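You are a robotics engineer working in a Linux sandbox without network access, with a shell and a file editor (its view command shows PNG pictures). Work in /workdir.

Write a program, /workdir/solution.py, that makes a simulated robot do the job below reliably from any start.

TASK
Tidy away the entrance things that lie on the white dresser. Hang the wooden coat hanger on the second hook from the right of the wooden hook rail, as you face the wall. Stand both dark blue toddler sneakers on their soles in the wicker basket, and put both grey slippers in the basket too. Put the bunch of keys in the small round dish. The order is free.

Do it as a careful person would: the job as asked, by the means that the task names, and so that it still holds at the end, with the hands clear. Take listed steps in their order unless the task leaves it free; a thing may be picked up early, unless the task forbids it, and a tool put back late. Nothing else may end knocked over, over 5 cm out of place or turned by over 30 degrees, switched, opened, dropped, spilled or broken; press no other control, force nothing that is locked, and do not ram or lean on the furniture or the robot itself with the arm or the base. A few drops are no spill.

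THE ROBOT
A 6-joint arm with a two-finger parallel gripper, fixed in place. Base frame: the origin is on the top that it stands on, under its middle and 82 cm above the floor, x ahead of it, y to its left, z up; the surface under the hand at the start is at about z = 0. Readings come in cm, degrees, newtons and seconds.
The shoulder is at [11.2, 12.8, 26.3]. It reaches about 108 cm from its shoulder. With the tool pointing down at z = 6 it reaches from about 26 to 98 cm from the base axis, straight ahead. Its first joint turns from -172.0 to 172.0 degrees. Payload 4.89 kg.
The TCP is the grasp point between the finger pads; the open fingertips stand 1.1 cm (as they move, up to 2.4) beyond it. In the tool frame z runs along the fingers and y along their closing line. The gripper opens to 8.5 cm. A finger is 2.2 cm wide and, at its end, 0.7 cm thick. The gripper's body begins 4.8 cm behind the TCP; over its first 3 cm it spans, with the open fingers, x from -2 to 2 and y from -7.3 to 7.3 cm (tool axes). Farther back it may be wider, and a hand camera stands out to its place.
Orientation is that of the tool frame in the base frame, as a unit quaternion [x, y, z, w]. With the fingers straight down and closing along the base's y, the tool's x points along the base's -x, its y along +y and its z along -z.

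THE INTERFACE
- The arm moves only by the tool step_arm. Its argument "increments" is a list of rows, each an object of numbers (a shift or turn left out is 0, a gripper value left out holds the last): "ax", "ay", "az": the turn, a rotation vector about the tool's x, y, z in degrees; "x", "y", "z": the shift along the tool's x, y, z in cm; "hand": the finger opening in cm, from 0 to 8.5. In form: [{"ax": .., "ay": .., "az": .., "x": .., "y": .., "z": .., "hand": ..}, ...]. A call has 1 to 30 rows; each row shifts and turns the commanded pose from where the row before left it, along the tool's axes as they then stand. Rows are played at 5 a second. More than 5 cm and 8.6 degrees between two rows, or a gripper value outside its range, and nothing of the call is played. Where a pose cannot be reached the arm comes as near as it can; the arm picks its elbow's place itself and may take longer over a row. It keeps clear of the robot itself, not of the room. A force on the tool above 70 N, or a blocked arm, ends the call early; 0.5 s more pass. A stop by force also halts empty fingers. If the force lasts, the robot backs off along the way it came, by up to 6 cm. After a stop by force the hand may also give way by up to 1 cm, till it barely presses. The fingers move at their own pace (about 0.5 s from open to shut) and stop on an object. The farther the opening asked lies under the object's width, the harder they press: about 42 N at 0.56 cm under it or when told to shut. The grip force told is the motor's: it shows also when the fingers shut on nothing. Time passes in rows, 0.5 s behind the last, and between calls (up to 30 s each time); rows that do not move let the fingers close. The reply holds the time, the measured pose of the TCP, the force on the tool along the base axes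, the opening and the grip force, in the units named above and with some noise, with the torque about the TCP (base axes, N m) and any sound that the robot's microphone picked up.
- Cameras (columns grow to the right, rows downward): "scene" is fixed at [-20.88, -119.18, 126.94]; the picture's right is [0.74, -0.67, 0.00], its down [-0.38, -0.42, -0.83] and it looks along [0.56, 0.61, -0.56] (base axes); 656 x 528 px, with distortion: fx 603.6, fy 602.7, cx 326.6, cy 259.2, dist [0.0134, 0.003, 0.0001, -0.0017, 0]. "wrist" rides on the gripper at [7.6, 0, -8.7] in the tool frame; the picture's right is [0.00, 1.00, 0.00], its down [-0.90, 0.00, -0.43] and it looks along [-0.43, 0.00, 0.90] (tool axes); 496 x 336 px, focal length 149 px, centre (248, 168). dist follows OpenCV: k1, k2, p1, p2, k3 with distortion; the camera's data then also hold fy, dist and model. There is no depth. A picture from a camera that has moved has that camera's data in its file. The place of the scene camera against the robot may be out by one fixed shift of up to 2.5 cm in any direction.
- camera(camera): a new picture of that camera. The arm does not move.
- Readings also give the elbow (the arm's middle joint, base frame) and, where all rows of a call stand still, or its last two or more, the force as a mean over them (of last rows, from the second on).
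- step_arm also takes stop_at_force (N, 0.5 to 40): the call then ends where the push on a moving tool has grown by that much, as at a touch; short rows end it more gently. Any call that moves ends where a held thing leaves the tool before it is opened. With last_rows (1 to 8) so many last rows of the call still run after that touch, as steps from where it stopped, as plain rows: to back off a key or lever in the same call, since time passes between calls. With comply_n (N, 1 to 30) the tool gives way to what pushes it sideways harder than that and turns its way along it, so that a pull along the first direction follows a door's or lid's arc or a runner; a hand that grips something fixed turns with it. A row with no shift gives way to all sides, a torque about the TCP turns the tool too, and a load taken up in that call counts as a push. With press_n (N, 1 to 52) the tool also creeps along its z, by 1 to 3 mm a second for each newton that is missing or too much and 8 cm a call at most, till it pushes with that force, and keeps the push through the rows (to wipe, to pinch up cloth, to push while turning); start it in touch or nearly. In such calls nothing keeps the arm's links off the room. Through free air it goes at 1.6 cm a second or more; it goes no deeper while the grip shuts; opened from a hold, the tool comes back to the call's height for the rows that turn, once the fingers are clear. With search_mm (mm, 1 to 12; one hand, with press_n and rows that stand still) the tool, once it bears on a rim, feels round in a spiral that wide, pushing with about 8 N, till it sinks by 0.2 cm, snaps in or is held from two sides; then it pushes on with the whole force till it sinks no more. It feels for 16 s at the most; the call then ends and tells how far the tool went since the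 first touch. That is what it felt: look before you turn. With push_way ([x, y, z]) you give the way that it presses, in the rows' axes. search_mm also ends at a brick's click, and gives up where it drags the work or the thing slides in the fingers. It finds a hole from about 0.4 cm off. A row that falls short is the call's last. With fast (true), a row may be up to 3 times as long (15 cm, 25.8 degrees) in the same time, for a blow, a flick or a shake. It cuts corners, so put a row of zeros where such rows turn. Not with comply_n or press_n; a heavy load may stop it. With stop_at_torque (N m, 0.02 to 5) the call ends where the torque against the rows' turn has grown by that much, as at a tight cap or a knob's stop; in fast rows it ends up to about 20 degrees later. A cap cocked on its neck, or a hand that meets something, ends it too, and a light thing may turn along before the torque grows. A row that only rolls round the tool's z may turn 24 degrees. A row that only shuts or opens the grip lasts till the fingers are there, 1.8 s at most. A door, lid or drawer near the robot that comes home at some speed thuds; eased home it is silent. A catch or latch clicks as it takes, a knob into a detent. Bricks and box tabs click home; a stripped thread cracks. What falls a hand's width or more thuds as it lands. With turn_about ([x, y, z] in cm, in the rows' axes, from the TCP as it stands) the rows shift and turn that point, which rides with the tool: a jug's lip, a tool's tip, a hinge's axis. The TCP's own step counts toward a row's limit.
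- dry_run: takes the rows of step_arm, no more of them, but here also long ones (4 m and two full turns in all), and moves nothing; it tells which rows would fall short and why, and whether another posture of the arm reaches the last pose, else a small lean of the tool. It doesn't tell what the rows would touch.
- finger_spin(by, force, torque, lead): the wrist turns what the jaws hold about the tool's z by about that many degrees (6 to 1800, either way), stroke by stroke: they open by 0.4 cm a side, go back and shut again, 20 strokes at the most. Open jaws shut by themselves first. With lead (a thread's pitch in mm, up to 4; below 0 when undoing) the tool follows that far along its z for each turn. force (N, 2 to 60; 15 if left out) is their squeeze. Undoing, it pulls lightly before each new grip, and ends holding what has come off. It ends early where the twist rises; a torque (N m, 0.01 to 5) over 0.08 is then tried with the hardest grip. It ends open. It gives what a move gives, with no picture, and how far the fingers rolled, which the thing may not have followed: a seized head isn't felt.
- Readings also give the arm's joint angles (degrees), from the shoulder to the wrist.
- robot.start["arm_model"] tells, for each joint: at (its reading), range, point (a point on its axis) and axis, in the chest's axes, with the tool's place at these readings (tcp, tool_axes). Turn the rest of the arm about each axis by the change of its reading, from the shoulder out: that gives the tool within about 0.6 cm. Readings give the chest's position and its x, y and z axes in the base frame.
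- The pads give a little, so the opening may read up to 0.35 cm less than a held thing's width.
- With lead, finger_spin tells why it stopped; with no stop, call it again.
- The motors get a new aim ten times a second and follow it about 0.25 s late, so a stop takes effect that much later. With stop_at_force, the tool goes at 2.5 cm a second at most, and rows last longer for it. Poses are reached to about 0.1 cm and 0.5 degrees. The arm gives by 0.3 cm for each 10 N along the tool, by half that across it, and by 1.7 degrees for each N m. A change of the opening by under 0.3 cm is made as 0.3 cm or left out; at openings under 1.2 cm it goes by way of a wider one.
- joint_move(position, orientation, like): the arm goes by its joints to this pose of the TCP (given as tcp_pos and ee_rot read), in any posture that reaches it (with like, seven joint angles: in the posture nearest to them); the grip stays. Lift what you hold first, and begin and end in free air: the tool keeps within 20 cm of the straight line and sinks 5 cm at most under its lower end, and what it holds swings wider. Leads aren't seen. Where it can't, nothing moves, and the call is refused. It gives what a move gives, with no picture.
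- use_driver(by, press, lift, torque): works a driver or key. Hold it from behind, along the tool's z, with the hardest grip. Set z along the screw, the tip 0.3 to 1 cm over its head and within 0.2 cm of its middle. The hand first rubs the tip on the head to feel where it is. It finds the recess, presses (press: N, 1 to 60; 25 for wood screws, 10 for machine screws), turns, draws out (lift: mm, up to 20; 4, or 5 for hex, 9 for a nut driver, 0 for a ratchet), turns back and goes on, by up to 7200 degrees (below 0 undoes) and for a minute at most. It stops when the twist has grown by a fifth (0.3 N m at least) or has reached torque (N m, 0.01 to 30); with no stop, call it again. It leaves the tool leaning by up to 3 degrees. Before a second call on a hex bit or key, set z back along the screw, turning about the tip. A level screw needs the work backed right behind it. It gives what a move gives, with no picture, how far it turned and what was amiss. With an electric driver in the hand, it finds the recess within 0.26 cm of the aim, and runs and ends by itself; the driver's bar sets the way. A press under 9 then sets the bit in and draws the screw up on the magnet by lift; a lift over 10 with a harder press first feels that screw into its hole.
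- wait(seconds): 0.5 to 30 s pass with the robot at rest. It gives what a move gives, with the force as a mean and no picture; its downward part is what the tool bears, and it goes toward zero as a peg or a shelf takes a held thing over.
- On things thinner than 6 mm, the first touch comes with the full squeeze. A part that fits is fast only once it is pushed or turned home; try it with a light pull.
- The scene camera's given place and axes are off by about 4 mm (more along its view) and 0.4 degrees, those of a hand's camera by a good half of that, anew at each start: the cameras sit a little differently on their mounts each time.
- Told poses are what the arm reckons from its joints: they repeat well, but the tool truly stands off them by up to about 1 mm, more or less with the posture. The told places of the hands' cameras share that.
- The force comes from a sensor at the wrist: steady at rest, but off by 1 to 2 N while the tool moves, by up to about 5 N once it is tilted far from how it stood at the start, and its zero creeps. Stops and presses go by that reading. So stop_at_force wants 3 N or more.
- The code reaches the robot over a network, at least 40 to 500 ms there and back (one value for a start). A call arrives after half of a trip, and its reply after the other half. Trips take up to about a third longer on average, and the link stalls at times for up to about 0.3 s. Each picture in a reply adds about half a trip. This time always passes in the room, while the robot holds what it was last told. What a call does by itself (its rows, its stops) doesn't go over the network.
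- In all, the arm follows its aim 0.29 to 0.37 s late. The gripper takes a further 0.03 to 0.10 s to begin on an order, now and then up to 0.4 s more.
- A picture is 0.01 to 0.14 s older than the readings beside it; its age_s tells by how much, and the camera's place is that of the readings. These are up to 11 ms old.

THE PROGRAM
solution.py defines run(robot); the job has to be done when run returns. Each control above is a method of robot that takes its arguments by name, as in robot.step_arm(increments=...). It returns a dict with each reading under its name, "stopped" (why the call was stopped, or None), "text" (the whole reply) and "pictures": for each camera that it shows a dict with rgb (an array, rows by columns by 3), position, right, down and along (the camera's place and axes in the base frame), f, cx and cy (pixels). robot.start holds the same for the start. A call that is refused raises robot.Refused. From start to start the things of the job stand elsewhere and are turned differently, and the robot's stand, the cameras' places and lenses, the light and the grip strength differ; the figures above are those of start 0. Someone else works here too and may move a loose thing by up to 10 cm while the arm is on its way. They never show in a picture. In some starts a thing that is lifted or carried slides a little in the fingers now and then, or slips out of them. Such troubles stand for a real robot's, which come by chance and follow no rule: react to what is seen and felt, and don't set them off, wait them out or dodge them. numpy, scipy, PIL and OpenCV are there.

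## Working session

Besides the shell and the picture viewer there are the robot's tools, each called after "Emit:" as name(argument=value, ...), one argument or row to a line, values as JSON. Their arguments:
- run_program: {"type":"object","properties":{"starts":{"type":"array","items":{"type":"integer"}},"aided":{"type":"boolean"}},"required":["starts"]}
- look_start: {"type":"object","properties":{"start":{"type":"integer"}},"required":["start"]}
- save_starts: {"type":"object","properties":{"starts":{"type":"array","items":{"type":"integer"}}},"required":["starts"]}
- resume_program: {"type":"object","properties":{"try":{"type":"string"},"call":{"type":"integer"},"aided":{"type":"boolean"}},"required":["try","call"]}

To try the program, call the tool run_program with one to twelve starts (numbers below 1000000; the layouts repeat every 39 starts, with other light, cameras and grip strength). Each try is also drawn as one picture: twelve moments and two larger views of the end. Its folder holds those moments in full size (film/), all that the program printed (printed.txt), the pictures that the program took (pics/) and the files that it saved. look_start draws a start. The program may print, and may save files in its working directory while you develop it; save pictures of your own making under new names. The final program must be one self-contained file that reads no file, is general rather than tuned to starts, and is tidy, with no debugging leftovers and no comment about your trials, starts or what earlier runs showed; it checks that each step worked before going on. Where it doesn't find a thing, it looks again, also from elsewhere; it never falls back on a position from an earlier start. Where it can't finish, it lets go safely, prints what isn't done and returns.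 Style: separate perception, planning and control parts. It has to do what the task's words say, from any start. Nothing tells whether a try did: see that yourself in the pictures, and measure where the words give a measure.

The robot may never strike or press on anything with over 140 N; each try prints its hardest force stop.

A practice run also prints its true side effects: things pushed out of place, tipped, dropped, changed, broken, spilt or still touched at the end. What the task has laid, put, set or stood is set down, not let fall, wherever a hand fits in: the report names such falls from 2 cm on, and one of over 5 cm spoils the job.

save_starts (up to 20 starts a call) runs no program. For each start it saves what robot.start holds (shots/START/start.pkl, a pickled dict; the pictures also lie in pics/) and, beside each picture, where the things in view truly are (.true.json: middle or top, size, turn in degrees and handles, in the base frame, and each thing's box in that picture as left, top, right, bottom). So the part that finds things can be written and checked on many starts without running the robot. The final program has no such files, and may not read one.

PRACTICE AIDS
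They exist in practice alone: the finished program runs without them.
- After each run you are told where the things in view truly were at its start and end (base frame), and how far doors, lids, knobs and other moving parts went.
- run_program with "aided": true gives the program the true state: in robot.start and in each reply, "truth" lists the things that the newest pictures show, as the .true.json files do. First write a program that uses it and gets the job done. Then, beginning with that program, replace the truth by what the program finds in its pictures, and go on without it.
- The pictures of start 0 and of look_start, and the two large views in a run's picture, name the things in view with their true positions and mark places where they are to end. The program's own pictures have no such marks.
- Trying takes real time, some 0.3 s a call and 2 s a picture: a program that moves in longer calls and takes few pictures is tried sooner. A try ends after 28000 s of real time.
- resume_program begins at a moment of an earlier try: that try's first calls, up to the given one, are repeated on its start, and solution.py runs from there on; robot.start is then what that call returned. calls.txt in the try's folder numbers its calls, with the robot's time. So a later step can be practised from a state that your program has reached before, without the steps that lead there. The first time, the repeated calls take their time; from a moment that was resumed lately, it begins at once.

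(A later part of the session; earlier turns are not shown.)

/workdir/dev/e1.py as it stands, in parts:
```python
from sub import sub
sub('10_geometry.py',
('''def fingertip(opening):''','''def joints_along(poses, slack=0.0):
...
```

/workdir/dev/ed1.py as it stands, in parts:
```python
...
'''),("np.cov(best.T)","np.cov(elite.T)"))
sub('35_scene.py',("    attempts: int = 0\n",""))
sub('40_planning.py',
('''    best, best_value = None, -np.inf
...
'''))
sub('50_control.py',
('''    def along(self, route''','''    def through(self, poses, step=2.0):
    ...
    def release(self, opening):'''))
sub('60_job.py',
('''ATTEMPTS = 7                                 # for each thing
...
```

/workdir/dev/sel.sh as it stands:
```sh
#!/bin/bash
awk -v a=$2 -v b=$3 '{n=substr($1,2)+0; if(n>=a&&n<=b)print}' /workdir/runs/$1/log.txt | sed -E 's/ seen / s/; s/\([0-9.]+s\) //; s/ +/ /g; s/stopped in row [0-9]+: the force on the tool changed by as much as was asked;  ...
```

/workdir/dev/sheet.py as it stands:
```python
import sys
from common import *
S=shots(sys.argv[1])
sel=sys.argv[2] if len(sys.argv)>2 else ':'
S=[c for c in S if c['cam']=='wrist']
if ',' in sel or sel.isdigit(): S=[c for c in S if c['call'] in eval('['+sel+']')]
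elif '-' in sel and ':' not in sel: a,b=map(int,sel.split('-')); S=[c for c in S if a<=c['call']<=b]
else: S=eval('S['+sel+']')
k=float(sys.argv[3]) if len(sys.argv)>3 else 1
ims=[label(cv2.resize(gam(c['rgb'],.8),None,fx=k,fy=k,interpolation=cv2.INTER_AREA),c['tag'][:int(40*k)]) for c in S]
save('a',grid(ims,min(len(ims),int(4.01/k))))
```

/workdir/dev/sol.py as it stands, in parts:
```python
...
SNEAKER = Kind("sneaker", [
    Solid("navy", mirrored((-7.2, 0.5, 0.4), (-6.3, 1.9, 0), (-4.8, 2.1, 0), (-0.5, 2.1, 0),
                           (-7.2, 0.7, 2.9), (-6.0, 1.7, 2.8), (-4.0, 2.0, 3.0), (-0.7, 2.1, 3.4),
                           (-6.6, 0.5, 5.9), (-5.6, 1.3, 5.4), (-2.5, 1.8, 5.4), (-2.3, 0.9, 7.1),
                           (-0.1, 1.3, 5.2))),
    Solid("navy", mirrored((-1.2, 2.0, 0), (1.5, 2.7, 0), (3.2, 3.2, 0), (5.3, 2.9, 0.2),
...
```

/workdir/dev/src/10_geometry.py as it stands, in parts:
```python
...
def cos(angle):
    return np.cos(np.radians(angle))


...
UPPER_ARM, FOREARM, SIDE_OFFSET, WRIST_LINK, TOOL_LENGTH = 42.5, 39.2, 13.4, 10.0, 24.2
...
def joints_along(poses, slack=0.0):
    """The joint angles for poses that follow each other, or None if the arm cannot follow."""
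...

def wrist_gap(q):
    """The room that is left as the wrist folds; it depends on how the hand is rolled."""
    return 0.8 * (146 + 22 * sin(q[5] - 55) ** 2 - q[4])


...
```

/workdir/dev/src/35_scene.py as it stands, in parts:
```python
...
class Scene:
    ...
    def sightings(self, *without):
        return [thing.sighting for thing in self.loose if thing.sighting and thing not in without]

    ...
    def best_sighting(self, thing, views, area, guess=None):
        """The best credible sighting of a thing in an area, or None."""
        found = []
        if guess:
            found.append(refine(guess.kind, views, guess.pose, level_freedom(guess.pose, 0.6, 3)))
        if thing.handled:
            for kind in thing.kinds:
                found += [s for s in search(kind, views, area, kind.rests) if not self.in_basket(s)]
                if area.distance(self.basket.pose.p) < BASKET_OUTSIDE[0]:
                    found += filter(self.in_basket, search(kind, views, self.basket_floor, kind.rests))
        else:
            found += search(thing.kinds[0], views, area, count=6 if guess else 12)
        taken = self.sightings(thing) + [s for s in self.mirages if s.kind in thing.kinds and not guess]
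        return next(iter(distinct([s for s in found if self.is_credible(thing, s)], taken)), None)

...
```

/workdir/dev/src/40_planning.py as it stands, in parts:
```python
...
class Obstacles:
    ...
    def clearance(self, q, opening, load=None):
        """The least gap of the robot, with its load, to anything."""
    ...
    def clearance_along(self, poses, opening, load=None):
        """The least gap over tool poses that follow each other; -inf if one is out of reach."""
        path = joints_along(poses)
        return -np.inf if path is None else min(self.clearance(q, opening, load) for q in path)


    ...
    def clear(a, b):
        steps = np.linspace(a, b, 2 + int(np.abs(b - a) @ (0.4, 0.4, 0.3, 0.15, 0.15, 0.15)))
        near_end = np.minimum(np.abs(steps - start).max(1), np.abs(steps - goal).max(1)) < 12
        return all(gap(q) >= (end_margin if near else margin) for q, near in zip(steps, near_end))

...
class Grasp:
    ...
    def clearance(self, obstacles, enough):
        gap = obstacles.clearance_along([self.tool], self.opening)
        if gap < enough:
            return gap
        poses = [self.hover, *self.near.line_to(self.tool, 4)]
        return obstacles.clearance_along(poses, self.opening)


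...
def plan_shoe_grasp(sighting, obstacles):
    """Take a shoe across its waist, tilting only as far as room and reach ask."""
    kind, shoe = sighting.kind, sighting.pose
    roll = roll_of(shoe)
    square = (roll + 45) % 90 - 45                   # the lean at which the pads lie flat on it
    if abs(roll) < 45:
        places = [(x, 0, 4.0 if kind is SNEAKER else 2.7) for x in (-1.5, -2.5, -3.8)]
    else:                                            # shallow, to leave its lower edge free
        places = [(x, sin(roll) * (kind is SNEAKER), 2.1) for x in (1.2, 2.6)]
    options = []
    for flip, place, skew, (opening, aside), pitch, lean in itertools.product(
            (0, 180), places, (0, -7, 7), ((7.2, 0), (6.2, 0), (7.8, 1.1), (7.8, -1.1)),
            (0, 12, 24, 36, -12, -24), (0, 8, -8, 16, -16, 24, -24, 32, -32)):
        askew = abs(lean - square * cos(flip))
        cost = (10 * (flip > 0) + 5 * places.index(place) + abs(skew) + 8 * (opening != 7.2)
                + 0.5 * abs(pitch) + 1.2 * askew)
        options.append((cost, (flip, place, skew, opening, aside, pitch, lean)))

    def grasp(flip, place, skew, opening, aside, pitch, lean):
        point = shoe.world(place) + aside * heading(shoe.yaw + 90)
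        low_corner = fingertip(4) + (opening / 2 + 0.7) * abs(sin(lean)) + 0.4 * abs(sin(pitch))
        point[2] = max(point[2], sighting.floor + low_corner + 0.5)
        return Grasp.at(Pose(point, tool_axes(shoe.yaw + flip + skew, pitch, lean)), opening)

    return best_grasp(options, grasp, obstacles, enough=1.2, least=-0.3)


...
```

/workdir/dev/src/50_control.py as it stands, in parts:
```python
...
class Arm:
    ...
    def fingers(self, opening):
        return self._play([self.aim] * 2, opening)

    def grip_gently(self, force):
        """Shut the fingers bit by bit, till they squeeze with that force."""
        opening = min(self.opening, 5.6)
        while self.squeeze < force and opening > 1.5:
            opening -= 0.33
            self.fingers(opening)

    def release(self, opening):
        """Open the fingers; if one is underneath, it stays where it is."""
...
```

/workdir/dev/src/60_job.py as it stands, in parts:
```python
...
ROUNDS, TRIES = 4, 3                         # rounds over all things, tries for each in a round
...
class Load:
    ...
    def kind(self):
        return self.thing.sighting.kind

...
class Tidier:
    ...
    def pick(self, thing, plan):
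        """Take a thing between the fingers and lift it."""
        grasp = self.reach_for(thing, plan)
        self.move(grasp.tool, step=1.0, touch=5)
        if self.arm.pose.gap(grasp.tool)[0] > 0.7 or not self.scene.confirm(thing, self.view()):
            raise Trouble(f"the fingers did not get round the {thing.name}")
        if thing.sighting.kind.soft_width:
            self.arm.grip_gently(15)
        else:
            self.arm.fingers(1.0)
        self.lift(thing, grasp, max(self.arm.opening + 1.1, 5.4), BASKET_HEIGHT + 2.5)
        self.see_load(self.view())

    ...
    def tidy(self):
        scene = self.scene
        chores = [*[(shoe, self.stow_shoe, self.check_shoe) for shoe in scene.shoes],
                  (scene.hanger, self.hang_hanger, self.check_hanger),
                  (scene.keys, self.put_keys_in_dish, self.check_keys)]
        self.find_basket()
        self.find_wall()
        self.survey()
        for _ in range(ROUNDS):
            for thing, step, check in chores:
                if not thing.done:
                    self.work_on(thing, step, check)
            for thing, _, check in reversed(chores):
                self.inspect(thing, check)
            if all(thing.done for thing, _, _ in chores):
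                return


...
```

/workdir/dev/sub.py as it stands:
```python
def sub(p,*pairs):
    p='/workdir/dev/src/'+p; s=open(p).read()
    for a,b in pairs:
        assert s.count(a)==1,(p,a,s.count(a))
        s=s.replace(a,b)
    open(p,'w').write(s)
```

```bash
cd /workdir/runs; d=$(ls -d 020*); grep -v STOP $d/log.txt | cut -c1-220 | sed 's/^\[[0-9]*\] TRIAL//'
```

```text
 0 3.4 -1.5 1.0 2.57/34 up 2.45/34 down z3.8 2.45/34! 5.59/0 free [66.7, 9.2, 2.3] 0
 1 3.4 -1.5 3.0 3.13/12 up 3.43/13! down z5.0 3.20/6! 5.64/0 free [66.2, 9.9, 2.3] 0
 2 3.4 -1.5 3.6 3.72/1! up 3.72/2 down z3.6 3.43/25! 5.59/0 free [66.4, 9.4, 2.3] 0
 3 3.4 -2.6 1.0 2.48/31 up 2.48/31 down z3.9 2.48/31! 5.64/0 free [65.1, 11.1, 2.3] 0
 4 3.4 -2.6 3.0 2.84/25 up 2.96/0! down z6.7 2.96/0! 5.64/0 free [66.1, 10.5, 2.3] 0
 5 3.4 -2.6 3.6 3.84/13! up 3.60/0! down z6.0 3.60/0! 5.59/0 free [66.2, 10.4, 2.3] 0
 6 3.4 -3.8 1.0 2.52/31 up 2.52/31 down z3.9 2.52/31! 5.59/0 free [66.9, 9.1, 2.3] 0
 7 3.4 -3.8 3.0 3.08/24 up 2.96/0! down z6.7 2.96/0! 5.64/0 free [66.5, 10.6, 2.3] 0
 8 3.4 -3.8 3.6 3.43/4 up 3.43/3 down z3.8 3.43/4! 5.56/0 free [66.5, 9.5, 2.3] 0
 9 3.4 0 1.0 2.64/34 up 2.60/34 down z3.8 2.60/33! 5.59/0 free [65.0, 11.2, 2.3] 0
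 10 3.4 0 3.0 3.08/32 up 3.20/9 down z3.9 3.20/9! 5.64/0 free [66.7, 9.3, 2.3] 0
 11 3.4 0 3.6 3.72/8! up 3.60/0! down z6.5 3.60/0! 5.59/0 free [66.6, 9.4, 2.3] 0
 12 3.9 -1.5 1.0 2.52/32 up 2.48/30 down z4.3 2.48/30! 5.64/0 free [66.8, 9.1, 2.3] 0
 13 3.9 -1.5 3.0 2.81/24 up 2.96/0! down z7.0 2.96/1! 5.56/0 free [66.6, 10.2, 2.3] 0
 14 3.9 -1.5 3.6 3.67/2 up 3.64/2 down z3.7 3.93/8! 5.64/0 free [66.3, 9.6, 2.3] 0
 15 3.9 -2.6 1.0 2.52/33 up 2.52/34 down z4.4 2.48/34! 5.64/0 free [64.9, 11.1, 2.3] 0
 16 3.9 -2.6 3.0 3.16/16 up 3.04/0! down z6.8 3.04/0! 5.64/0 free [66.4, 10.2, 2.3] 0
 17 3.9 -2.6 3.6 3.81/10! up 3.60/0! down z6.2 3.60/0! 5.59/0 free [66.4, 10.3, 2.3] 0
 18 3.9 -3.8 1.0 2.52/31 up 2.52/30 down z4.5 2.52/30! 5.68/0 free [66.6, 9.2, 2.3] 0
 19 3.9 -3.8 3.0 3.25/6 up 3.25/6 down z4.3 3.20/6! 5.64/0 free [65.2, 11.0, 2.3] 0
 20 3.9 -3.8 3.6 3.55/5! up 3.55/3 down z4.0 3.52/4! 5.56/0 free [66.6, 9.5, 2.3] 0
 21 3.9 0 1.0 2.64/32 up 2.64/31 down z4.2 2.64/32! 5.64/0 free [64.7, 11.3, 2.3] 0
 22 3.9 0 3.0 3.25/10 up 3.20/10 down z4.6 3.16/7! 5.59/0 free [66.7, 9.1, 2.3] 0
 23 3.9 0 3.6 3.93/2! up 3.52/0 down z7.1 3.52/0! 5.64/0 free [66.3, 9.9, 2.3] 0
 24 3.4 -1.5 1.0 2.45/34 up 2.45/33 down z3.8 2.40/34! 5.68/0 free [64.9, 11.0, 2.3] 0
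 25 3.4 -1.5 3.0 3.13/2 up 3.25/6 down z3.9 3.16/7! 5.59/0 free [66.5, 9.5, 2.3] 0
 26 3.4 -1.5 3.6 3.81/9! up 3.60/0! down z6.2 3.60/0! 5.59/0 free [66.5, 9.5, 2.3] 0
 27 3.4 -2.6 1.0 2.69/34 up 2.52/34 down z3.8 2.48/34! 5.64/0 free [66.8, 9.3, 2.3] 0
 28 3.4 -2.6 3.0 3.08/10 up 3.16/7! down z5.6 3.08/4! 5.64/0 free [66.1, 10.0, 2.3] 0
 29 3.4 -2.6 3.6 3.55/6 up 3.55/5 down z3.8 3.55/5! 5.59/0 free [66.6, 9.5, 2.3] 0
 30 3.4 -3.8 1.0 2.64/31 up 2.57/31 down z3.9 2.52/31! 5.59/0 free [65.2, 10.9, 2.3] 0
 31 3.4 -3.8 3.0 3.43/1 up 3.16/3! down z4.3 3.20/6! 5.64/0 free [66.3, 10.1, 2.3] 0
 32 3.4 -3.8 3.6 3.55/4 up 3.52/3 down z3.8 3.52/4! 5.59/0 free [65.2, 10.8, 2.3] 0
 33 3.4 0 1.0 2.72/30 up 2.72/29 down z4.1 2.69/28! 5.64/0 free [66.7, 9.2, 2.3] 0
 34 3.4 0 3.0 3.25/9 up 3.25/8 down z4.0 3.25/8! 5.64/0 free [65.2, 11.0, 2.3] 0
 35 3.4 0 3.6 3.72/9! up 3.55/0! down z6.2 3.55/0! 5.56/0 free [65.1, 10.9, 2.3] 0
 36 3.9 -1.5 1.0 2.45/34 up 2.40/33 down z4.3 2.40/34! 5.59/0 free [64.8, 11.2, 2.3] 0
 37 3.9 -1.5 3.0 2.69/21 up 2.99/0! down z7.1 3.04/0! 5.64/0 free [65.6, 10.9, 2.3] 0
 38 3.9 -1.5 3.6 3.67/1! up 3.72/2 down z4.1 3.72/3! 5.59/0 free [65.2, 11.0, 2.3] 0
 39 3.9 -2.6 1.0 2.48/33 up 2.48/34 down z4.3 2.45/34! 5.64/0 free [66.7, 9.1, 2.3] 0
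 40 3.9 -2.6 3.0 3.13/11 up 3.16/6 down z4.1 3.16/7! 5.59/0 free [65.3, 10.9, 2.3] 0
 41 3.9 -2.6 3.6 3.81/8! up 3.60/0! down z6.0 3.60/0! 5.59/0 free [65.2, 11.0, 2.3] 0
 42 3.9 -3.8 1.0 2.48/34 up 2.48/34 down z4.3 2.48/34! 5.64/0 free [64.9, 11.2, 2.3] 0
 43 3.9 -3.8 3.0 3.04/9 up 3.04/9 down z4.2 2.99/8! 5.59/0 free [66.5, 9.5, 2.3] 0
 44 3.9 -3.8 3.6 3.49/5 up 3.43/4 down z4.3 3.43/4! 5.59/0 free [65.2, 10.9, 2.3] 0
 45 3.9 0 1.0 2.72/29 up 2.69/29 down z4.5 2.69/28! 5.64/0 free [66.8, 9.2, 2.3] 0
 46 3.9 0 3.0 3.25/8 up 3.20/8 down z4.4 3.20/7! 5.64/0 free [64.9, 10.9, 2.3] 0
 47 3.9 0 3.6 3.67/4 up 3.67/4 down z4.5 3.67/4! 5.64/0 free [66.6, 9.3, 2.3] 0
```

```bash
cd /workdir/dev; ./sel.sh 018_start8 108 215 '.' 'fit<best|held thing' 200 | head -70
```

```text
[109] STOP touch straight<move<set_down<stow_shoe [66. 46.3 4.9] [-0.1 -0.7 -0.2] [ 27 52 0 76 128 90 -64]
[113] refine basket 0.68 s0.8 at [62.1 44.8 0. ] yaw 0 tilt 0 | err [ 0.1 -0.2 -0. ] 0 ttilt None follow_basket<look_into_basket<check_shoe<inspect
[113] refine sneaker 0.45 s1.0 at [66.3 44. 1. ] yaw -93 tilt 3 | err [ 0.6 -0.4 0.2] -3 ttilt 0 bs<follow<check_shoe<inspect
[113] search sneaker 0.49 s1.0 at [66.4 44.4 0. ] yaw -91 tilt 0 | err [ 0.7 -0.2 -0.8] -1 ttilt 0; 0.41@56,44 bs<follow<check_shoe<inspect
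[113] search sneaker 0.47 s1.0 at [66.4 44.2 0.8] yaw -92 tilt 0 | err [ 0.7 -0.4 -0. ] -2 ttilt 0; 0.45@59,44 bs<follow<check_shoe<inspect
[113] refine sneaker 0.47 s1.0 at [66.6 44.5 0.8] yaw -93 tilt 8 | err [ 0.4 -0.2 -0.1] -3 ttilt 0 follow<check_shoe<inspect
[113] plan_hanger_grasp [91.3 49.2 2.6] q [ 22 86 12 114 87 171] tilt 16 open 6.3 reach_for<pick<hang_hanger
[115] refine hanger 0.56 s1.0 at [98.2 50.7 0. ] yaw 0 tilt 0 | err [ 0.1 0.1 -0. ] 0 ttilt 0 bs<follow<reach_for<pick
[115] search hanger 0.56 s1.0 at [98.2 50.7 0. ] yaw 0 tilt 0 | err [0.1 0.1 0. ] 0 ttilt 0 bs<follow<reach_for<pick
[117] refine hanger 0.52 s1.0 at [98.4 50.7 0. ] yaw 1 tilt 0 | err [ 0.3 0.1 -0. ] 1 ttilt 0 confirm<reach_for<pick<hang_hanger
[117] PRINT Trouble: a straight move leads out of reach.
[122] refine hanger 0.56 s1.0 at [98.2 50.6 0. ] yaw 1 tilt 0 | err [ 0.1 0. -0. ] 1 ttilt 0 bs<follow<find<check_hanger
[122] search hanger 0.56 s1.0 at [98.3 50.6 0. ] yaw 1 tilt 0 | err [0.2 0. 0. ] 1 ttilt 0 bs<follow<find<check_hanger
[122] plan_hanger_grasp [91.3 48.4 2.6] q [ 21 84 16 116 87 169] tilt 16 open 6.3 reach_for<pick<hang_hanger
[124] refine hanger 0.56 s1.0 at [98.3 50.7 0. ] yaw 0 tilt 0 | err [ 0.2 0.1 -0. ] 0 ttilt 0 bs<follow<reach_for<pick
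[124] search hanger 0.56 s1.0 at [98.2 50.7 0. ] yaw 0 tilt 0 | err [ 0.1 0.1 -0. ] 0 ttilt 0 bs<follow<reach_for<pick
[126] refine hanger 0.52 s1.0 at [98.4 50.8 0. ] yaw 1 tilt 0 | err [ 0.3 0.2 -0. ] 1 ttilt 0 confirm<reach_for<pick<hang_hanger
[128] refine hanger 0.43 s0.8 at [98.4 50.8 0. ] yaw 1 tilt 0 | err [ 0.3 0.2 -0. ] 1 ttilt 0 confirm<pick<hang_hanger
[133] refine hanger 0.41 s0.9 at [97.6 50.5 9.8] yaw 1 tilt 7 | err [ 0.4 0.8 -2.4] 1 ttilt 16 fit<refine_held<see_load<pick
[134] heard: thud along<travel<hang_hanger
[134] PRINT Trouble: the hanger slipped out of the fingers.
[137] refine hanger 0.03 s0.8 at [68.4 60. 55.3] yaw -1 tilt 84 | err [-17.3 36.7 54.6] -78 ttilt 2 best<find_hanging<check_hanger<inspect
[137] refine hanger 0.03 s0.8 at [70.3 59.6 55.6] yaw -157 tilt 100 | err [-15.7 37.7 54.7] 126 ttilt 2 best<find_hanging<check_hanger<inspect
[139] refine hanger 0.06 s0.8 at [69.3 63.5 55. ] yaw 30 tilt 91 | err [-16. 40.3 54.2] -47 ttilt 2 best<find_hanging<check_hanger<inspect
[139] refine hanger 0.04 s0.8 at [69.5 59.2 55.7] yaw 176 tilt 101 | err [-16.2 37.3 54.8] 99 ttilt 2 best<find_hanging<check_hanger<inspect
[141] refine hanger 0.03 s0.8 at [67.4 60.3 54.9] yaw -10 tilt 88 | err [-18.4 37.1 54.1] -87 ttilt 2 best<find_hanging<check_hanger<inspect
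[141] refine hanger 0.03 s0.9 at [69.8 61.4 55.4] yaw -166 tilt 94 | err [-16.1 39.4 54.5] 117 ttilt 2 best<find_hanging<check_hanger<inspect
[143] refine hanger 0.10 s0.9 at [87.2 15.7 0. ] yaw 11 tilt 0 | err [ 1.5 -6.9 -0.1] -66 ttilt 2 bs<follow<find<check_hanger
[143] search hanger 0.61 s1.0 at [85.8 22.7 0. ] yaw 78 tilt 0 | err [ 0.1 0.1 -0.1] 1 ttilt 2 bs<follow<find<check_hanger
[143] search hanger 0.18 s0.8 at [65.2 54.6 0.8] yaw -151 tilt 0 | err [-20.5 32. 0.7] 132 ttilt 2 bs<follow<find<check_hanger
[145] refine hanger 0.11 s0.9 at [86.2 15.9 0. ] yaw 4 tilt 0 | err [ 0.5 -6.7 -0.1] -73 ttilt 2 bs<follow<find<check_hanger
[145] search hanger 0.57 s1.0 at [85.9 22.6 0. ] yaw 78 tilt 0 | err [ 0.2 0. -0.1] 1 ttilt 2 bs<follow<find<check_hanger
[145] search hanger 0.23 s0.8 at [65.7 53.9 0.8] yaw -154 tilt 0 | err [-20. 31.3 0.7] 129 ttilt 2 bs<follow<find<check_hanger
[147] refine hanger 0.11 s0.9 at [86.2 16. 0. ] yaw 3 tilt 0 | err [ 0.5 -6.6 -0.1] -74 ttilt 2 bs<follow<find<check_hanger
[147] search hanger 0.57 s1.0 at [85.8 22.6 0. ] yaw 78 tilt 0 | err [ 0.1 -0. -0.1] 1 ttilt 2 bs<follow<find<check_hanger
[147] search hanger 0.16 s1.0 at [65.8 54.1 0.8] yaw -155 tilt 0 | err [-19.9 31.5 0.7] 128 ttilt 2 bs<follow<find<check_hanger
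[159] refine basket 0.50 s1.0 at [61. 44.8 0. ] yaw -0 tilt 0 | err [-0.1 -0.1 -0. ] 1 ttilt None follow_basket<take_stock<survey<find
[159] search basket 0.35 s0.9 at [55.2 50.8 0. ] yaw 89 tilt 0 | err [-5.9 5.9 -0. ] 90 ttilt None follow_basket<take_stock<survey<find
[159] search hanger 0.48 s1.0 at [85.9 22.5 0. ] yaw 77 tilt 0 | err [ 0.2 -0.1 -0.1] 0 ttilt 2 bs<take_stock<survey<find
[159] search hanger 0.19 s1.0 at [55. 51. 2.2] yaw -119 tilt 180 | err [-30.7 28.4 0.7] 164 ttilt 2 bs<take_stock<survey<find
[159] find_clutter 96 take_stock<survey<find<check_hanger
[171] refine basket 0.51 s1.0 at [60.8 45.6 0. ] yaw -0 tilt 0 | err [-0.3 0.7 -0. ] 1 ttilt None follow_basket<take_stock<survey<find
[171] search basket 0.35 s1.0 at [55.3 50.8 0. ] yaw 90 tilt 0 | err [-5.8 5.9 -0. ] 91 ttilt None follow_basket<take_stock<survey<find
[171] search hanger 0.52 s1.0 at [85.8 22.5 0. ] yaw 77 tilt 0 | err [ 0.1 -0.1 -0.1] 0 ttilt 2 bs<take_stock<survey<find
[171] search hanger 0.19 s1.0 at [56.1 49.9 0.8] yaw 52 tilt 0 | err [-29.6 27.3 0.7] -25 ttilt 2 bs<take_stock<survey<find
[171] find_clutter 87 take_stock<survey<find<check_hanger
[171] PRINT Trouble: the hanger was not found.
[174] refine dish 0.54 s1.0 at [110.6 4.1 0. ] yaw -7 tilt 0 | err [ 0. 0.1 -0. ] 0 ttilt None bs<follow<find<put_keys_in_dish
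[174] search dish 0.54 s1.0 at [110.6 4.1 0. ] yaw -7 tilt 0 | err [ 0. 0.1 -0. ] 0 ttilt None; 0.33@99,7; 0.31@104,24; 0.29@118,-4 bs<follow<find<put_keys_in_dish
[174] plan_keys_pinch None plan_keys_grasp<reach_for<pick_keys<put_keys_in_dish
[174] plan_keys_slide [97.1 32. 3.2] q [ 11 79 26 120 88 171] tilt 15 open 0.0 slide [-9.40985879 -3.38445824 0. ] plan_keys_grasp<reach_for<pick_keys<put_keys_in_dish
[177] refine keys 0.31 s0.9 at [96.3 32. 0. ] yaw 138 tilt 0 | err [0.1 0.2 0. ] 3 ttilt 4 bs<follow<reach_for<pick_keys
[177] search keys 0.31 s0.9 at [96.3 32. 0. ] yaw 138 tilt 0 | err [0.1 0.2 0. ] 3 ttilt 4; 0.26@97,22 bs<follow<reach_for<pick_keys
[179] refine keys 0.33 s1.0 at [96.3 31.8 0. ] yaw 140 tilt 0 | err [0.1 0. 0. ] 5 ttilt 4 bs<follow<find<reach_for
[179] search keys 0.33 s1.0 at [96.3 31.8 0. ] yaw 140 tilt 0 | err [0.1 0. 0. ] 5 ttilt 4; 0.27@97,20 bs<follow<find<reach_for
[181] refine keys 0.35 s1.0 at [96.4 31.9 0. ] yaw 134 tilt 0 | err [0.2 0.1 0. ] -1 ttilt 4 bs<follow<find<reach_for
[181] search keys 0.35 s1.0 at [96.4 31.9 0. ] yaw 134 tilt 0 | err [0.2 0.1 0. ] -1 ttilt 4; 0.26@96,17 bs<follow<find<reach_for
[183] refine keys 0.37 s1.0 at [96.3 31.8 0. ] yaw 138 tilt 0 | err [0.1 0. 0. ] 3 ttilt 4 bs<follow<find<reach_for
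[183] search keys 0.37 s1.0 at [96.3 31.9 0. ] yaw 138 tilt 0 | err [0.1 0.1 0. ] 3 ttilt 4; 0.27@95,13 bs<follow<find<reach_for
[195] refine basket 0.54 s0.7 at [61.2 44.8 0. ] yaw -1 tilt 0 | err [ 0.1 -0.1 -0. ] 0 ttilt None follow_basket<take_stock<survey<find
[195] search basket 0.27 s0.6 at [51.6 45. 0. ] yaw -2 tilt 0 | err [-9.5 0.1 -0. ] -1 ttilt None follow_basket<take_stock<survey<find
[195] search hanger 0.37 s1.0 at [86.1 22.5 0. ] yaw 76 tilt 0 | err [ 0.4 -0.1 -0.1] -1 ttilt 2 bs<take_stock<survey<find
[195] search hanger 0.24 s0.2 at [50.5 55.7 2.2] yaw 15 tilt 180 | err [-35.2 33.1 0.7] -62 ttilt 2; 0.19@55,50 bs<take_stock<survey<find
[195] search keys 0.29 s1.0 at [96.6 31.9 0. ] yaw 132 tilt 0 | err [0.4 0.1 0. ] -3 ttilt 4; 0.26@96,16; 0.26@98,21 bs<take_stock<survey<find
[195] find_clutter 110 take_stock<survey<find<reach_for
[207] refine basket 0.55 s0.7 at [61.1 44.7 0. ] yaw -1 tilt 0 | err [ 0. -0.2 -0. ] 0 ttilt None follow_basket<take_stock<survey<find
[207] search basket 0.43 s0.7 at [64.1 44.7 0. ] yaw -0 tilt 0 | err [ 3. -0.2 0. ] 1 ttilt None follow_basket<take_stock<survey<find
[207] search keys 0.33 s1.0 at [96.5 32. 0. ] yaw 137 tilt 0 | err [0.3 0.2 0. ] 2 ttilt 4; 0.28@96,14; 0.26@96,18; 0.26@95,11 bs<take_stock<survey<find
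[207] find_clutter 86 take_stock<survey<find<reach_for
[207] PRINT Trouble: the keys was not found.
```

```bash
cd /workdir/dev; python3 sheet.py 018_start8 110-175 0.67
```

```text
(no output)
```

View /workdir/out/a.png

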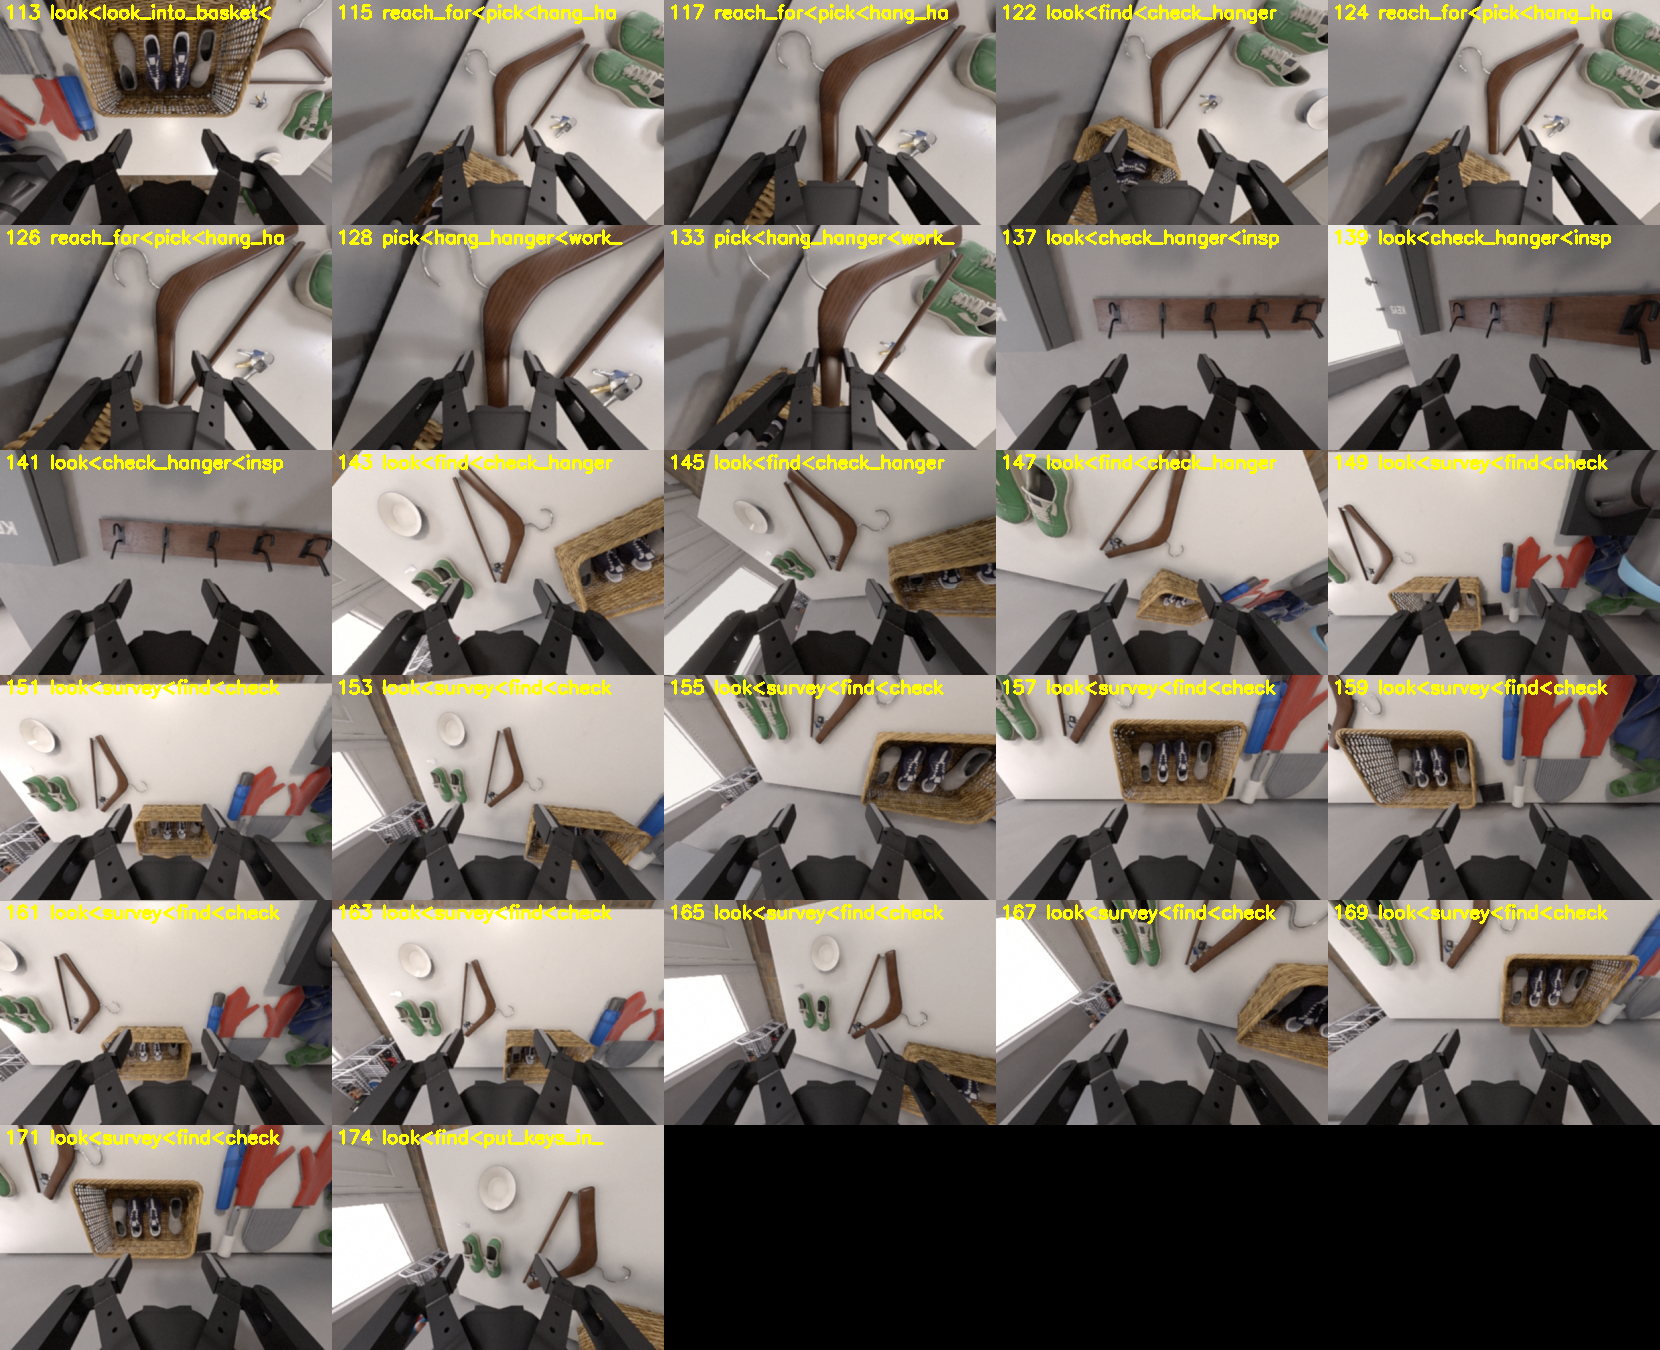

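```bash
cd /workdir/dev; cat > ed2.py <<'E'
from sub import sub
sub('50_control.py',('''    def grip_gently(self, force):
        """Shut the fingers bit by bit, till they squeeze with that force."""
        opening = min(self.opening, 5.6)
        while self.squeeze < force and opening > 1.5:
            opening -= 0.33
            self.fingers(opening)

''',''))
sub('60_job.py',('''        if thing.sighting.kind.soft_width:
            self.arm.grip_gently(15)
        else:
            self.arm.fingers(1.0)
''','''        self.arm.fingers(1.0)
'''),
('''        for _ in range(ROUNDS):
            for thing, step''','''        for _ in range(ROUNDS):
            scene.mirages.clear()
            for thing, step'''))
sub('40_planning.py',("4.0 if kind is SNEAKER else 2.7) for x","4.0 if kind is SNEAKER else 3.6) for x"),
('''        """The least gap over tool poses that follow each other; -inf if one is out of reach."""
        path = joints_along(poses)
        return -np.inf if path is None else min(self.clearance(q, opening, load) for q in path)
''','''        """The least gap, or spare reach, over tool poses that follow each other."""
        path = joints_along(poses)
        if path is None:
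            return -np.inf
        return min(min(self.clearance(q, opening, load), spare_reach(q)) for q in path)
'''))
sub('10_geometry.py',('''def wrist_gap(q):''','''def spare_reach(q):
    """How much farther the arm could stretch."""
    return (UPPER_ARM + FOREARM) * (1 - cos(q[2] / 2))


def wrist_gap(q):'''))
sub('35_scene.py',('''        taken = self.sightings(thing) + [s for s in self.mirages if s.kind in thing.kinds and not guess]
''','''        others = self.sightings(thing) + ([] if guess else self.mirages)
        taken = [s for s in others if s.kind in thing.kinds or not thing.handled and not guess]
'''))
E
python3 ed2.py; ./build.sh x_fall.py; ./sel.sh 018_start9 66 125 'slipper|sneaker|STOP|PRINT|heard' 'fit<best|held thing|reach_for' 170 | head -40; python3 sheet.py 018_start9 67-125 0.67
```

```text
[67] refine slipper 0.56 s0.9 at [63.5 -0.7 17.1] yaw 45 tilt 20 | err [-0.3 -0.2 0.2] -1 ttilt 20 fit<refine_held<see_load<stow_shoe
[70] STOP touch straight<move<set_down<stow_shoe [63.4 -2. 4.6] [ 0.3 -0.1 -1.2] [-17 40 0 96 115 86 116]
[74] refine slipper 0.00 s1.0 at [63.4 -0. 1.8] yaw 47 tilt 20 | err [-16. 16.2 0.9] 173 ttilt 0 bs<follow<check_shoe<inspect
[74] search slipper 0.05 s1.0 at [54.8 -4.9 3.4] yaw 147 tilt 165 | err [-24.7 11.5 -1.7] -87 ttilt 0; 0.02@58,3 bs<follow<check_shoe<inspect
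[74] search slipper 0.42 s1.0 at [ 74.1 -15.1 3.3] yaw 162 tilt 96 | err [-5.3 3.7 0.1] -72 ttilt 0 bs<follow<check_shoe<inspect
[76] refine slipper 0.12 s1.0 at [60.4 -2. 1.8] yaw 42 tilt 20 | err [ 1.4 3.1 -19.7] 15 ttilt 10 bs<follow<find<check_shoe
[76] search slipper 0.48 s1.0 at [61.3 -7.1 2.5] yaw 21 tilt 96 | err [ 1. 0.6 -21.3] -6 ttilt 10; 0.40@84,-12; 0.38@40,-23 bs<follow<find<check_shoe
[76] search slipper 0.47 s1.0 at [65.2 -6.9 3.3] yaw 166 tilt 96 | err [-14.3 12. 0.1] -68 ttilt 0; 0.42@80,-17 bs<follow<find<check_shoe
[76] refine slipper 0.46 s1.0 at [65.2 -6.8 3.3] yaw 167 tilt 100 | err [-14.4 12. -0.1] -67 ttilt 0 follow<find<check_shoe<inspect
[82] refine sneaker 0.44 s1.0 at [ 55.7 -23.8 0. ] yaw 43 tilt 0 | err [-0.9 -0.5 0. ] 2 ttilt 0 confirm<pick<stow_shoe
[85] refine sneaker 0.48 s0.9 at [ 55.9 -23.8 15.6] yaw 43 tilt 1 | err [-0.9 -0.4 -0. ] 2 ttilt 3 fit<refine_held<see_load<pick
[87] refine sneaker 0.47 s0.9 at [ 74.6 -11.1 15.7] yaw 45 tilt 3 | err [-0.5 -0.3 -0.2] 3 ttilt 3 fit<refine_held<see_load<stow_shoe
[90] STOP touch straight<move<set_down<stow_shoe [ 72.4 -12.9 10.6] [ 0.3 -0.3 -0.2] [-22 38 0 92 130 90 115]
[91] STOP touch straight<move<set_down<stow_shoe [ 72.5 -12.8 9.5] [-0.4 0.4 0.9] [-22 39 0 92 131 90 115]
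[91] PRINT Trouble: something is in the way of the sneaker.
[95] STOP touch straight<move<put_back<recover [ 54.2 -25.4 4.8] [ 0.2 0.2 -0.9] [-42 32 0 117 149 90 97]
[103] refine sneaker 0.51 s1.0 at [ 57.2 -23.3 0.2] yaw 36 tilt 3 | err [0.5 0.4 0.2] -1 ttilt 0 bs<follow<find<check_shoe
[103] search sneaker 0.64 s1.0 at [ 42.2 -15.3 0. ] yaw 56 tilt 0 | err [-0.1 0.2 0. ] 1 ttilt 0; 0.53@57,-23 bs<follow<find<check_shoe
[103] refine sneaker 0.54 s1.0 at [ 57.2 -23.4 -0.1] yaw 37 tilt 3 | err [ 0.3 0.3 -0.1] 0 ttilt 0 follow<find<check_shoe<inspect
[109] refine sneaker 0.46 s1.0 at [ 56.7 -23.6 0. ] yaw 40 tilt 0 | err [-0.1 0. -0. ] 3 ttilt 0 confirm<pick<stow_shoe
[112] refine sneaker 0.51 s0.9 at [ 56.2 -24. 15.2] yaw 40 tilt 2 | err [-0.7 -0.3 -0.2] 3 ttilt 0 fit<refine_held<see_load<pick
[114] refine sneaker 0.44 s0.9 at [ 73.8 -11.9 15.5] yaw 45 tilt 3 | err [-0.6 -0.3 -0.5] 3 ttilt 0 fit<refine_held<see_load<stow_shoe
[117] STOP touch straight<move<set_down<stow_shoe [ 73. -12.4 10.2] [ 0.2 0.2 -1.1] [-26 37 0 96 138 79 112]
[118] STOP touch straight<move<set_down<stow_shoe [ 73.1 -12.4 9.9] [-0.3 0.2 0.9] [-26 37 0 96 138 79 112]
[118] PRINT Trouble: something is in the way of the sneaker.
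[122] STOP touch straight<move<put_back<recover [ 55.5 -24.6 4.1] [-0.2 0. 1.1] [-46 33 0 119 153 78 96]
```

View /workdir/out/a.png

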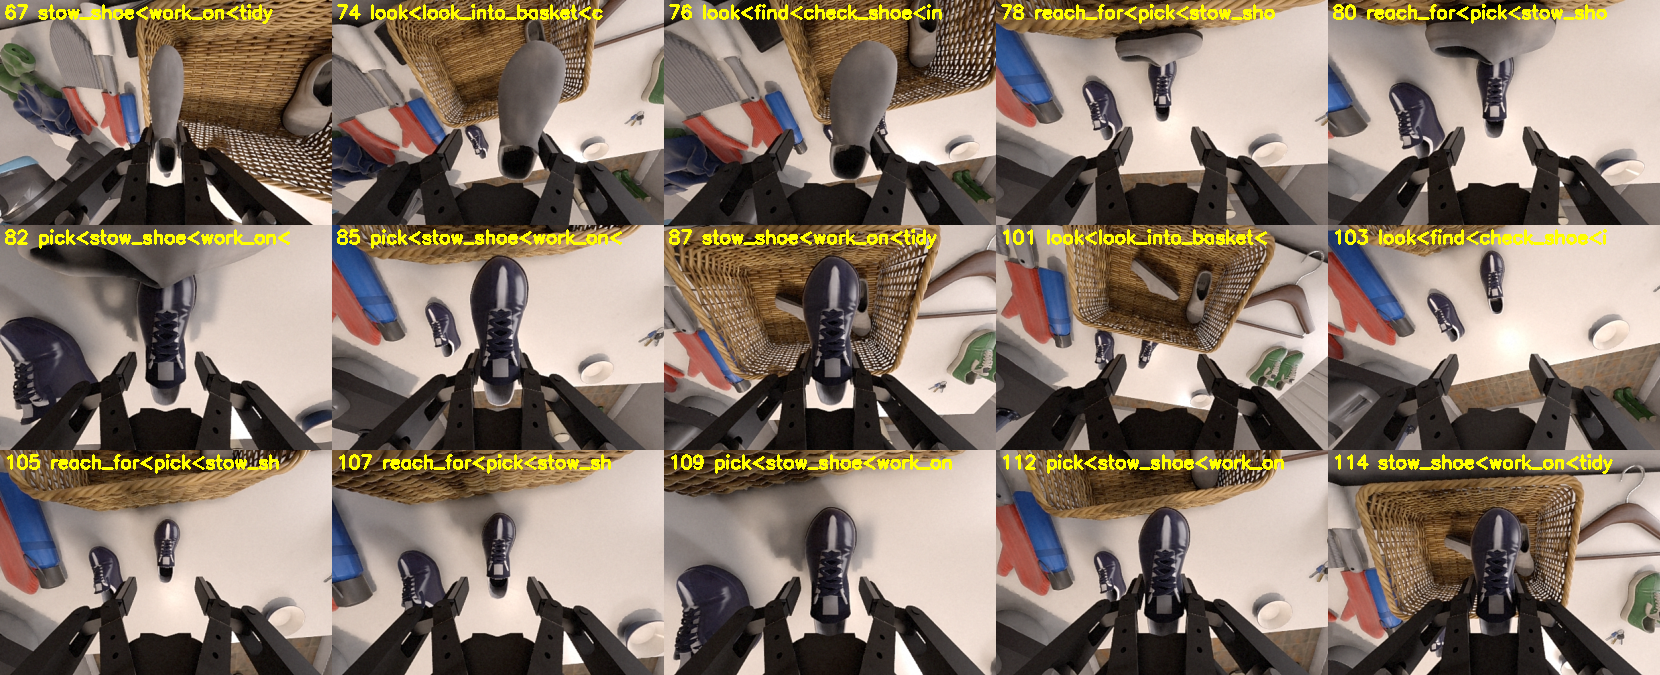

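Emit:
run_program(
  starts=[11,12,13],
  aided=true,
)

```text
start 11: the program ran to its end; ended at 523 s after 265 calls; force stops 0; side effects: none; picture: runs/021_start11/film.png
truly, at the start (base frame, cm): wooden hanger middle [98.1, -26.5, 0.7], turned -45.0 degrees; fourth hook rail hook top [83.7, 0.3, 66.8], turned -45.0 degrees; right toddler sneaker middle [28.0, -27.0, 3.6], turned 13.0 degrees; basket top [68.6, -4.9, 0.8], turned -45.0 degrees; left toddler sneaker middle [57.7, -27.0, 3.6], turned 128.0 degrees; left kids slipper middle [48.9, -41.3, 2.3], turned -144.0 degrees; right kids slipper middle [57.0, -57.0, 2.2], turned -10.0 degrees; bunch of keys middle [78.4, -37.8, 0.3], turned -105.0 degrees; key dish top [74.2, -74.2, 0.8], turned 15.0 degrees
truly, at the end (base frame, cm): wooden hanger middle [98.1, -26.5, 0.7], turned -45.0 degrees; fourth hook rail hook top [83.7, 0.3, 66.8], turned -45.0 degrees; right toddler sneaker middle [65.4, -2.5, 4.4], turned 43.0 degrees; basket top [68.6, -5.0, 0.8], turned -45.0 degrees; left toddler sneaker middle [71.7, -7.9, 4.4], turned 45.0 degrees; left kids slipper middle [76.2, -12.5, 3.1], turned -127.0 degrees; right kids slipper middle [60.6, 3.3, 3.0], turned 53.0 degrees; bunch of keys middle [78.4, -37.8, 0.3], turned -105.0 degrees; key dish top [74.2, -74.2, 0.8], turned 15.0 degrees; hat basket middle [68.6, -5.0, 6.5], turned -45.0 degrees; folding umbrella middle [36.3, 5.4, 2.6], turned 45.0 degrees; wallet middle [60.5, 20.9, 0.9], turned -35.0 degrees
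truly, parts that move: key cabinet door turns from 0 (shut) to 105 (open) degrees: 0 at the start, 0 to 0 on the way, 0 at the end; top right hall dresser drawer slides from 0 (shut) to 633 (open) mm: 0 at the start, 0 to 0 on the way, 0 at the end
Trouble: the slipper slipped out of the fingers.
Trouble: the slipper slipped out of the fingers.
Trouble: the slipper slipped out of the fingers.
Trouble: the slipper slipped out of the fingers.
Trouble: the sneaker slipped out of the fingers.
Trouble: the sneaker slipped out of the fingers.
Trouble: the sneaker slipped out of the fingers.
Trouble: the sneaker slipped out of the fingers.
Trouble: the sneaker slipped out of the fingers.
Trouble: the sneaker slipped out of the fingers.
Not done: hanger, keys.

start 12: the program ran to its end; ended at 565 s after 252 calls; force stops 0; side effects: slipper left was dropped, not set down; left kids slipper was let fall 15 cm into its place; picture: runs/021_start12/film.png
truly, at the start (base frame, cm): wooden hanger middle [101.6, -30.0, 0.7], turned -45.0 degrees; fourth hook rail hook top [87.3, -3.3, 66.8], turned -45.0 degrees; right toddler sneaker middle [33.6, -30.1, 3.6], turned -156.0 degrees; left toddler sneaker middle [51.0, -20.2, 3.6], turned -153.0 degrees; left kids slipper middle [76.7, -39.3, 2.3], turned -138.0 degrees; right kids slipper middle [51.5, -46.7, 2.2], turned 14.0 degrees; bunch of keys middle [85.3, -50.6, 0.3], turned -18.0 degrees; key dish top [73.8, -60.1, 0.8], turned 111.0 degrees
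truly, at the end (base frame, cm): wooden hanger middle [101.6, -30.0, 0.7], turned -45.0 degrees; fourth hook rail hook top [87.3, -3.3, 66.8], turned -45.0 degrees; right toddler sneaker middle [74.6, -11.9, 4.4], turned -135.0 degrees; basket top [72.1, -8.5, 0.8], turned -45.0 degrees; left toddler sneaker middle [69.6, -6.2, 4.4], turned 44.0 degrees; left kids slipper middle [80.2, -29.2, 3.1], turned -134.0 degrees; right kids slipper middle [79.2, -16.8, 3.0], turned 44.0 degrees; bunch of keys middle [85.3, -50.6, 0.3], turned -18.0 degrees; key dish top [73.8, -60.1, 0.8], turned 111.0 degrees; hat basket middle [72.1, -8.5, 6.5], turned -45.0 degrees; folding umbrella middle [39.8, 1.9, 2.6], turned 45.0 degrees; mitten middle [31.5, 7.9, 0.9], its own corners (two of the hem, then the upper outer ends) [[29.1, -2.3, 1.0], [21.5, 12.0, 1.0], [38.5, 19.0, 0.9], [43.9, 13.6, 1.0]], the middle of its top edge [39.2, 18.3, 1.5], 100% lying open
truly, parts that move: key cabinet door turns from 0 (shut) to 105 (open) degrees: 0 at the start, 0 to 0 on the way, 0 at the end; top right hall dresser drawer slides from 0 (shut) to 633 (open) mm: 0 at the start, 0 to 0 on the way, 0 at the end
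Trouble: the slipper slipped out of the fingers.
Trouble: the slipper was not found.
Trouble: the slipper slipped out of the fingers.
Trouble: the slipper slipped out of the fingers.
Trouble: the sneaker slipped out of the fingers.
Trouble: the sneaker slipped out of the fingers.
Trouble: the sneaker slipped out of the fingers.
Trouble: the sneaker slipped out of the fingers.
Trouble: the slipper was not found.
Not done: hanger, slipper, keys.

start 13: the program ran to its end; ended at 592 s after 293 calls; force stops 0; side effects: slipper left was dropped, not set down; left kids slipper was let fall 11 cm into its place; picture: runs/021_start13/film.png
truly, at the start (base frame, cm): wooden hanger middle [98.1, -26.4, 0.7], turned -45.0 degrees; fourth hook rail hook top [83.7, 0.3, 66.8], turned -45.0 degrees; right toddler sneaker middle [44.2, -14.7, 3.6], turned -63.0 degrees; basket top [68.6, -4.9, 0.8], turned -45.0 degrees; left toddler sneaker middle [38.9, -32.6, 3.6], turned -148.0 degrees; left kids slipper middle [58.0, -28.4, 2.3], turned 45.0 degrees; right kids slipper middle [68.9, -35.7, 2.2], turned -22.0 degrees; bunch of keys middle [79.8, -47.9, 0.3], turned -95.0 degrees; key dish top [81.9, -70.5, 0.8], turned 29.0 degrees
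truly, at the end (base frame, cm): wooden hanger middle [98.1, -26.4, 0.7], turned -45.0 degrees; fourth hook rail hook top [83.7, 0.3, 66.8], turned -45.0 degrees; right toddler sneaker middle [65.2, -2.0, 4.4], turned -138.0 degrees; left toddler sneaker middle [70.2, -6.9, 4.4], turned -134.0 degrees; left kids slipper middle [63.5, -25.8, 7.2], turned 51.0 degrees; right kids slipper middle [76.1, -12.4, 3.0], turned 48.0 degrees; bunch of keys middle [79.8, -47.9, 0.3], turned -95.0 degrees; key dish top [81.9, -70.5, 0.8], turned 29.0 degrees; mitten middle [28.0, 11.4, 0.9], its own corners (two of the hem, then the upper outer ends) [[25.6, 1.3, 1.0], [18.0, 15.5, 1.0], [35.0, 22.6, 0.9], [40.4, 17.2, 1.0]], the middle of its top edge [35.7, 21.9, 1.5], 100% lying open; woolly hat middle [35.7, 37.2, 0.9], its own corners (two of the hem, then the upper outer ends) [[45.7, 38.7, 1.0], [37.2, 47.2, 0.9], [21.5, 37.8, 0.8], [36.4, 22.9, 1.0]], the middle of its top edge [29.0, 30.4, 0.5], 100% lying open; folding umbrella middle [36.3, 5.5, 2.6], turned 45.0 degrees; lint roller middle [47.9, 25.3, 2.6], turned 45.0 degrees; mitten middle [12.8, 26.5, 0.9], its own corners (two of the hem, then the upper outer ends) [[2.8, 24.0, 1.0], [17.0, 16.6, 1.0], [23.9, 33.6, 1.0], [18.6, 38.9, 1.2]], the middle of its top edge [23.2, 34.3, 0.5], 100% lying open; wallet middle [60.4, 20.9, 0.9], turned -35.0 degrees
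truly, parts that move: key cabinet door turns from 0 (shut) to 105 (open) degrees: 0 at the start, 0 to 0 on the way, 0 at the end; top right hall dresser drawer slides from 0 (shut) to 633 (open) mm: 0 at the start, 0 to 0 on the way, 0 at the end; top left hall dresser drawer slides from 0 (shut) to 633 (open) mm: 0 at the start, 0 to 0 on the way, 0 at the end; middle right hall dresser drawer slides from 0 (shut) to 633 (open) mm: 0 at the start, 0 to 0 on the way, 0 at the end
Trouble: the slipper slipped out of the fingers.
Trouble: the slipper did not stay in place.
Trouble: the fingers did not get round the slipper.
Trouble: the slipper slipped out of the fingers.
Trouble: the slipper slipped out of the fingers.
Trouble: the sneaker slipped out of the fingers.
Trouble: the sneaker slipped out of the fingers.
Trouble: the sneaker slipped out of the fingers.
Trouble: the sneaker slipped out of the fingers.
Trouble: the fingers did not get round the slipper.
Trouble: the fingers did not get round the slipper.
Trouble: the fingers did not get round the slipper.
Not done: hanger, slipper, keys.
```

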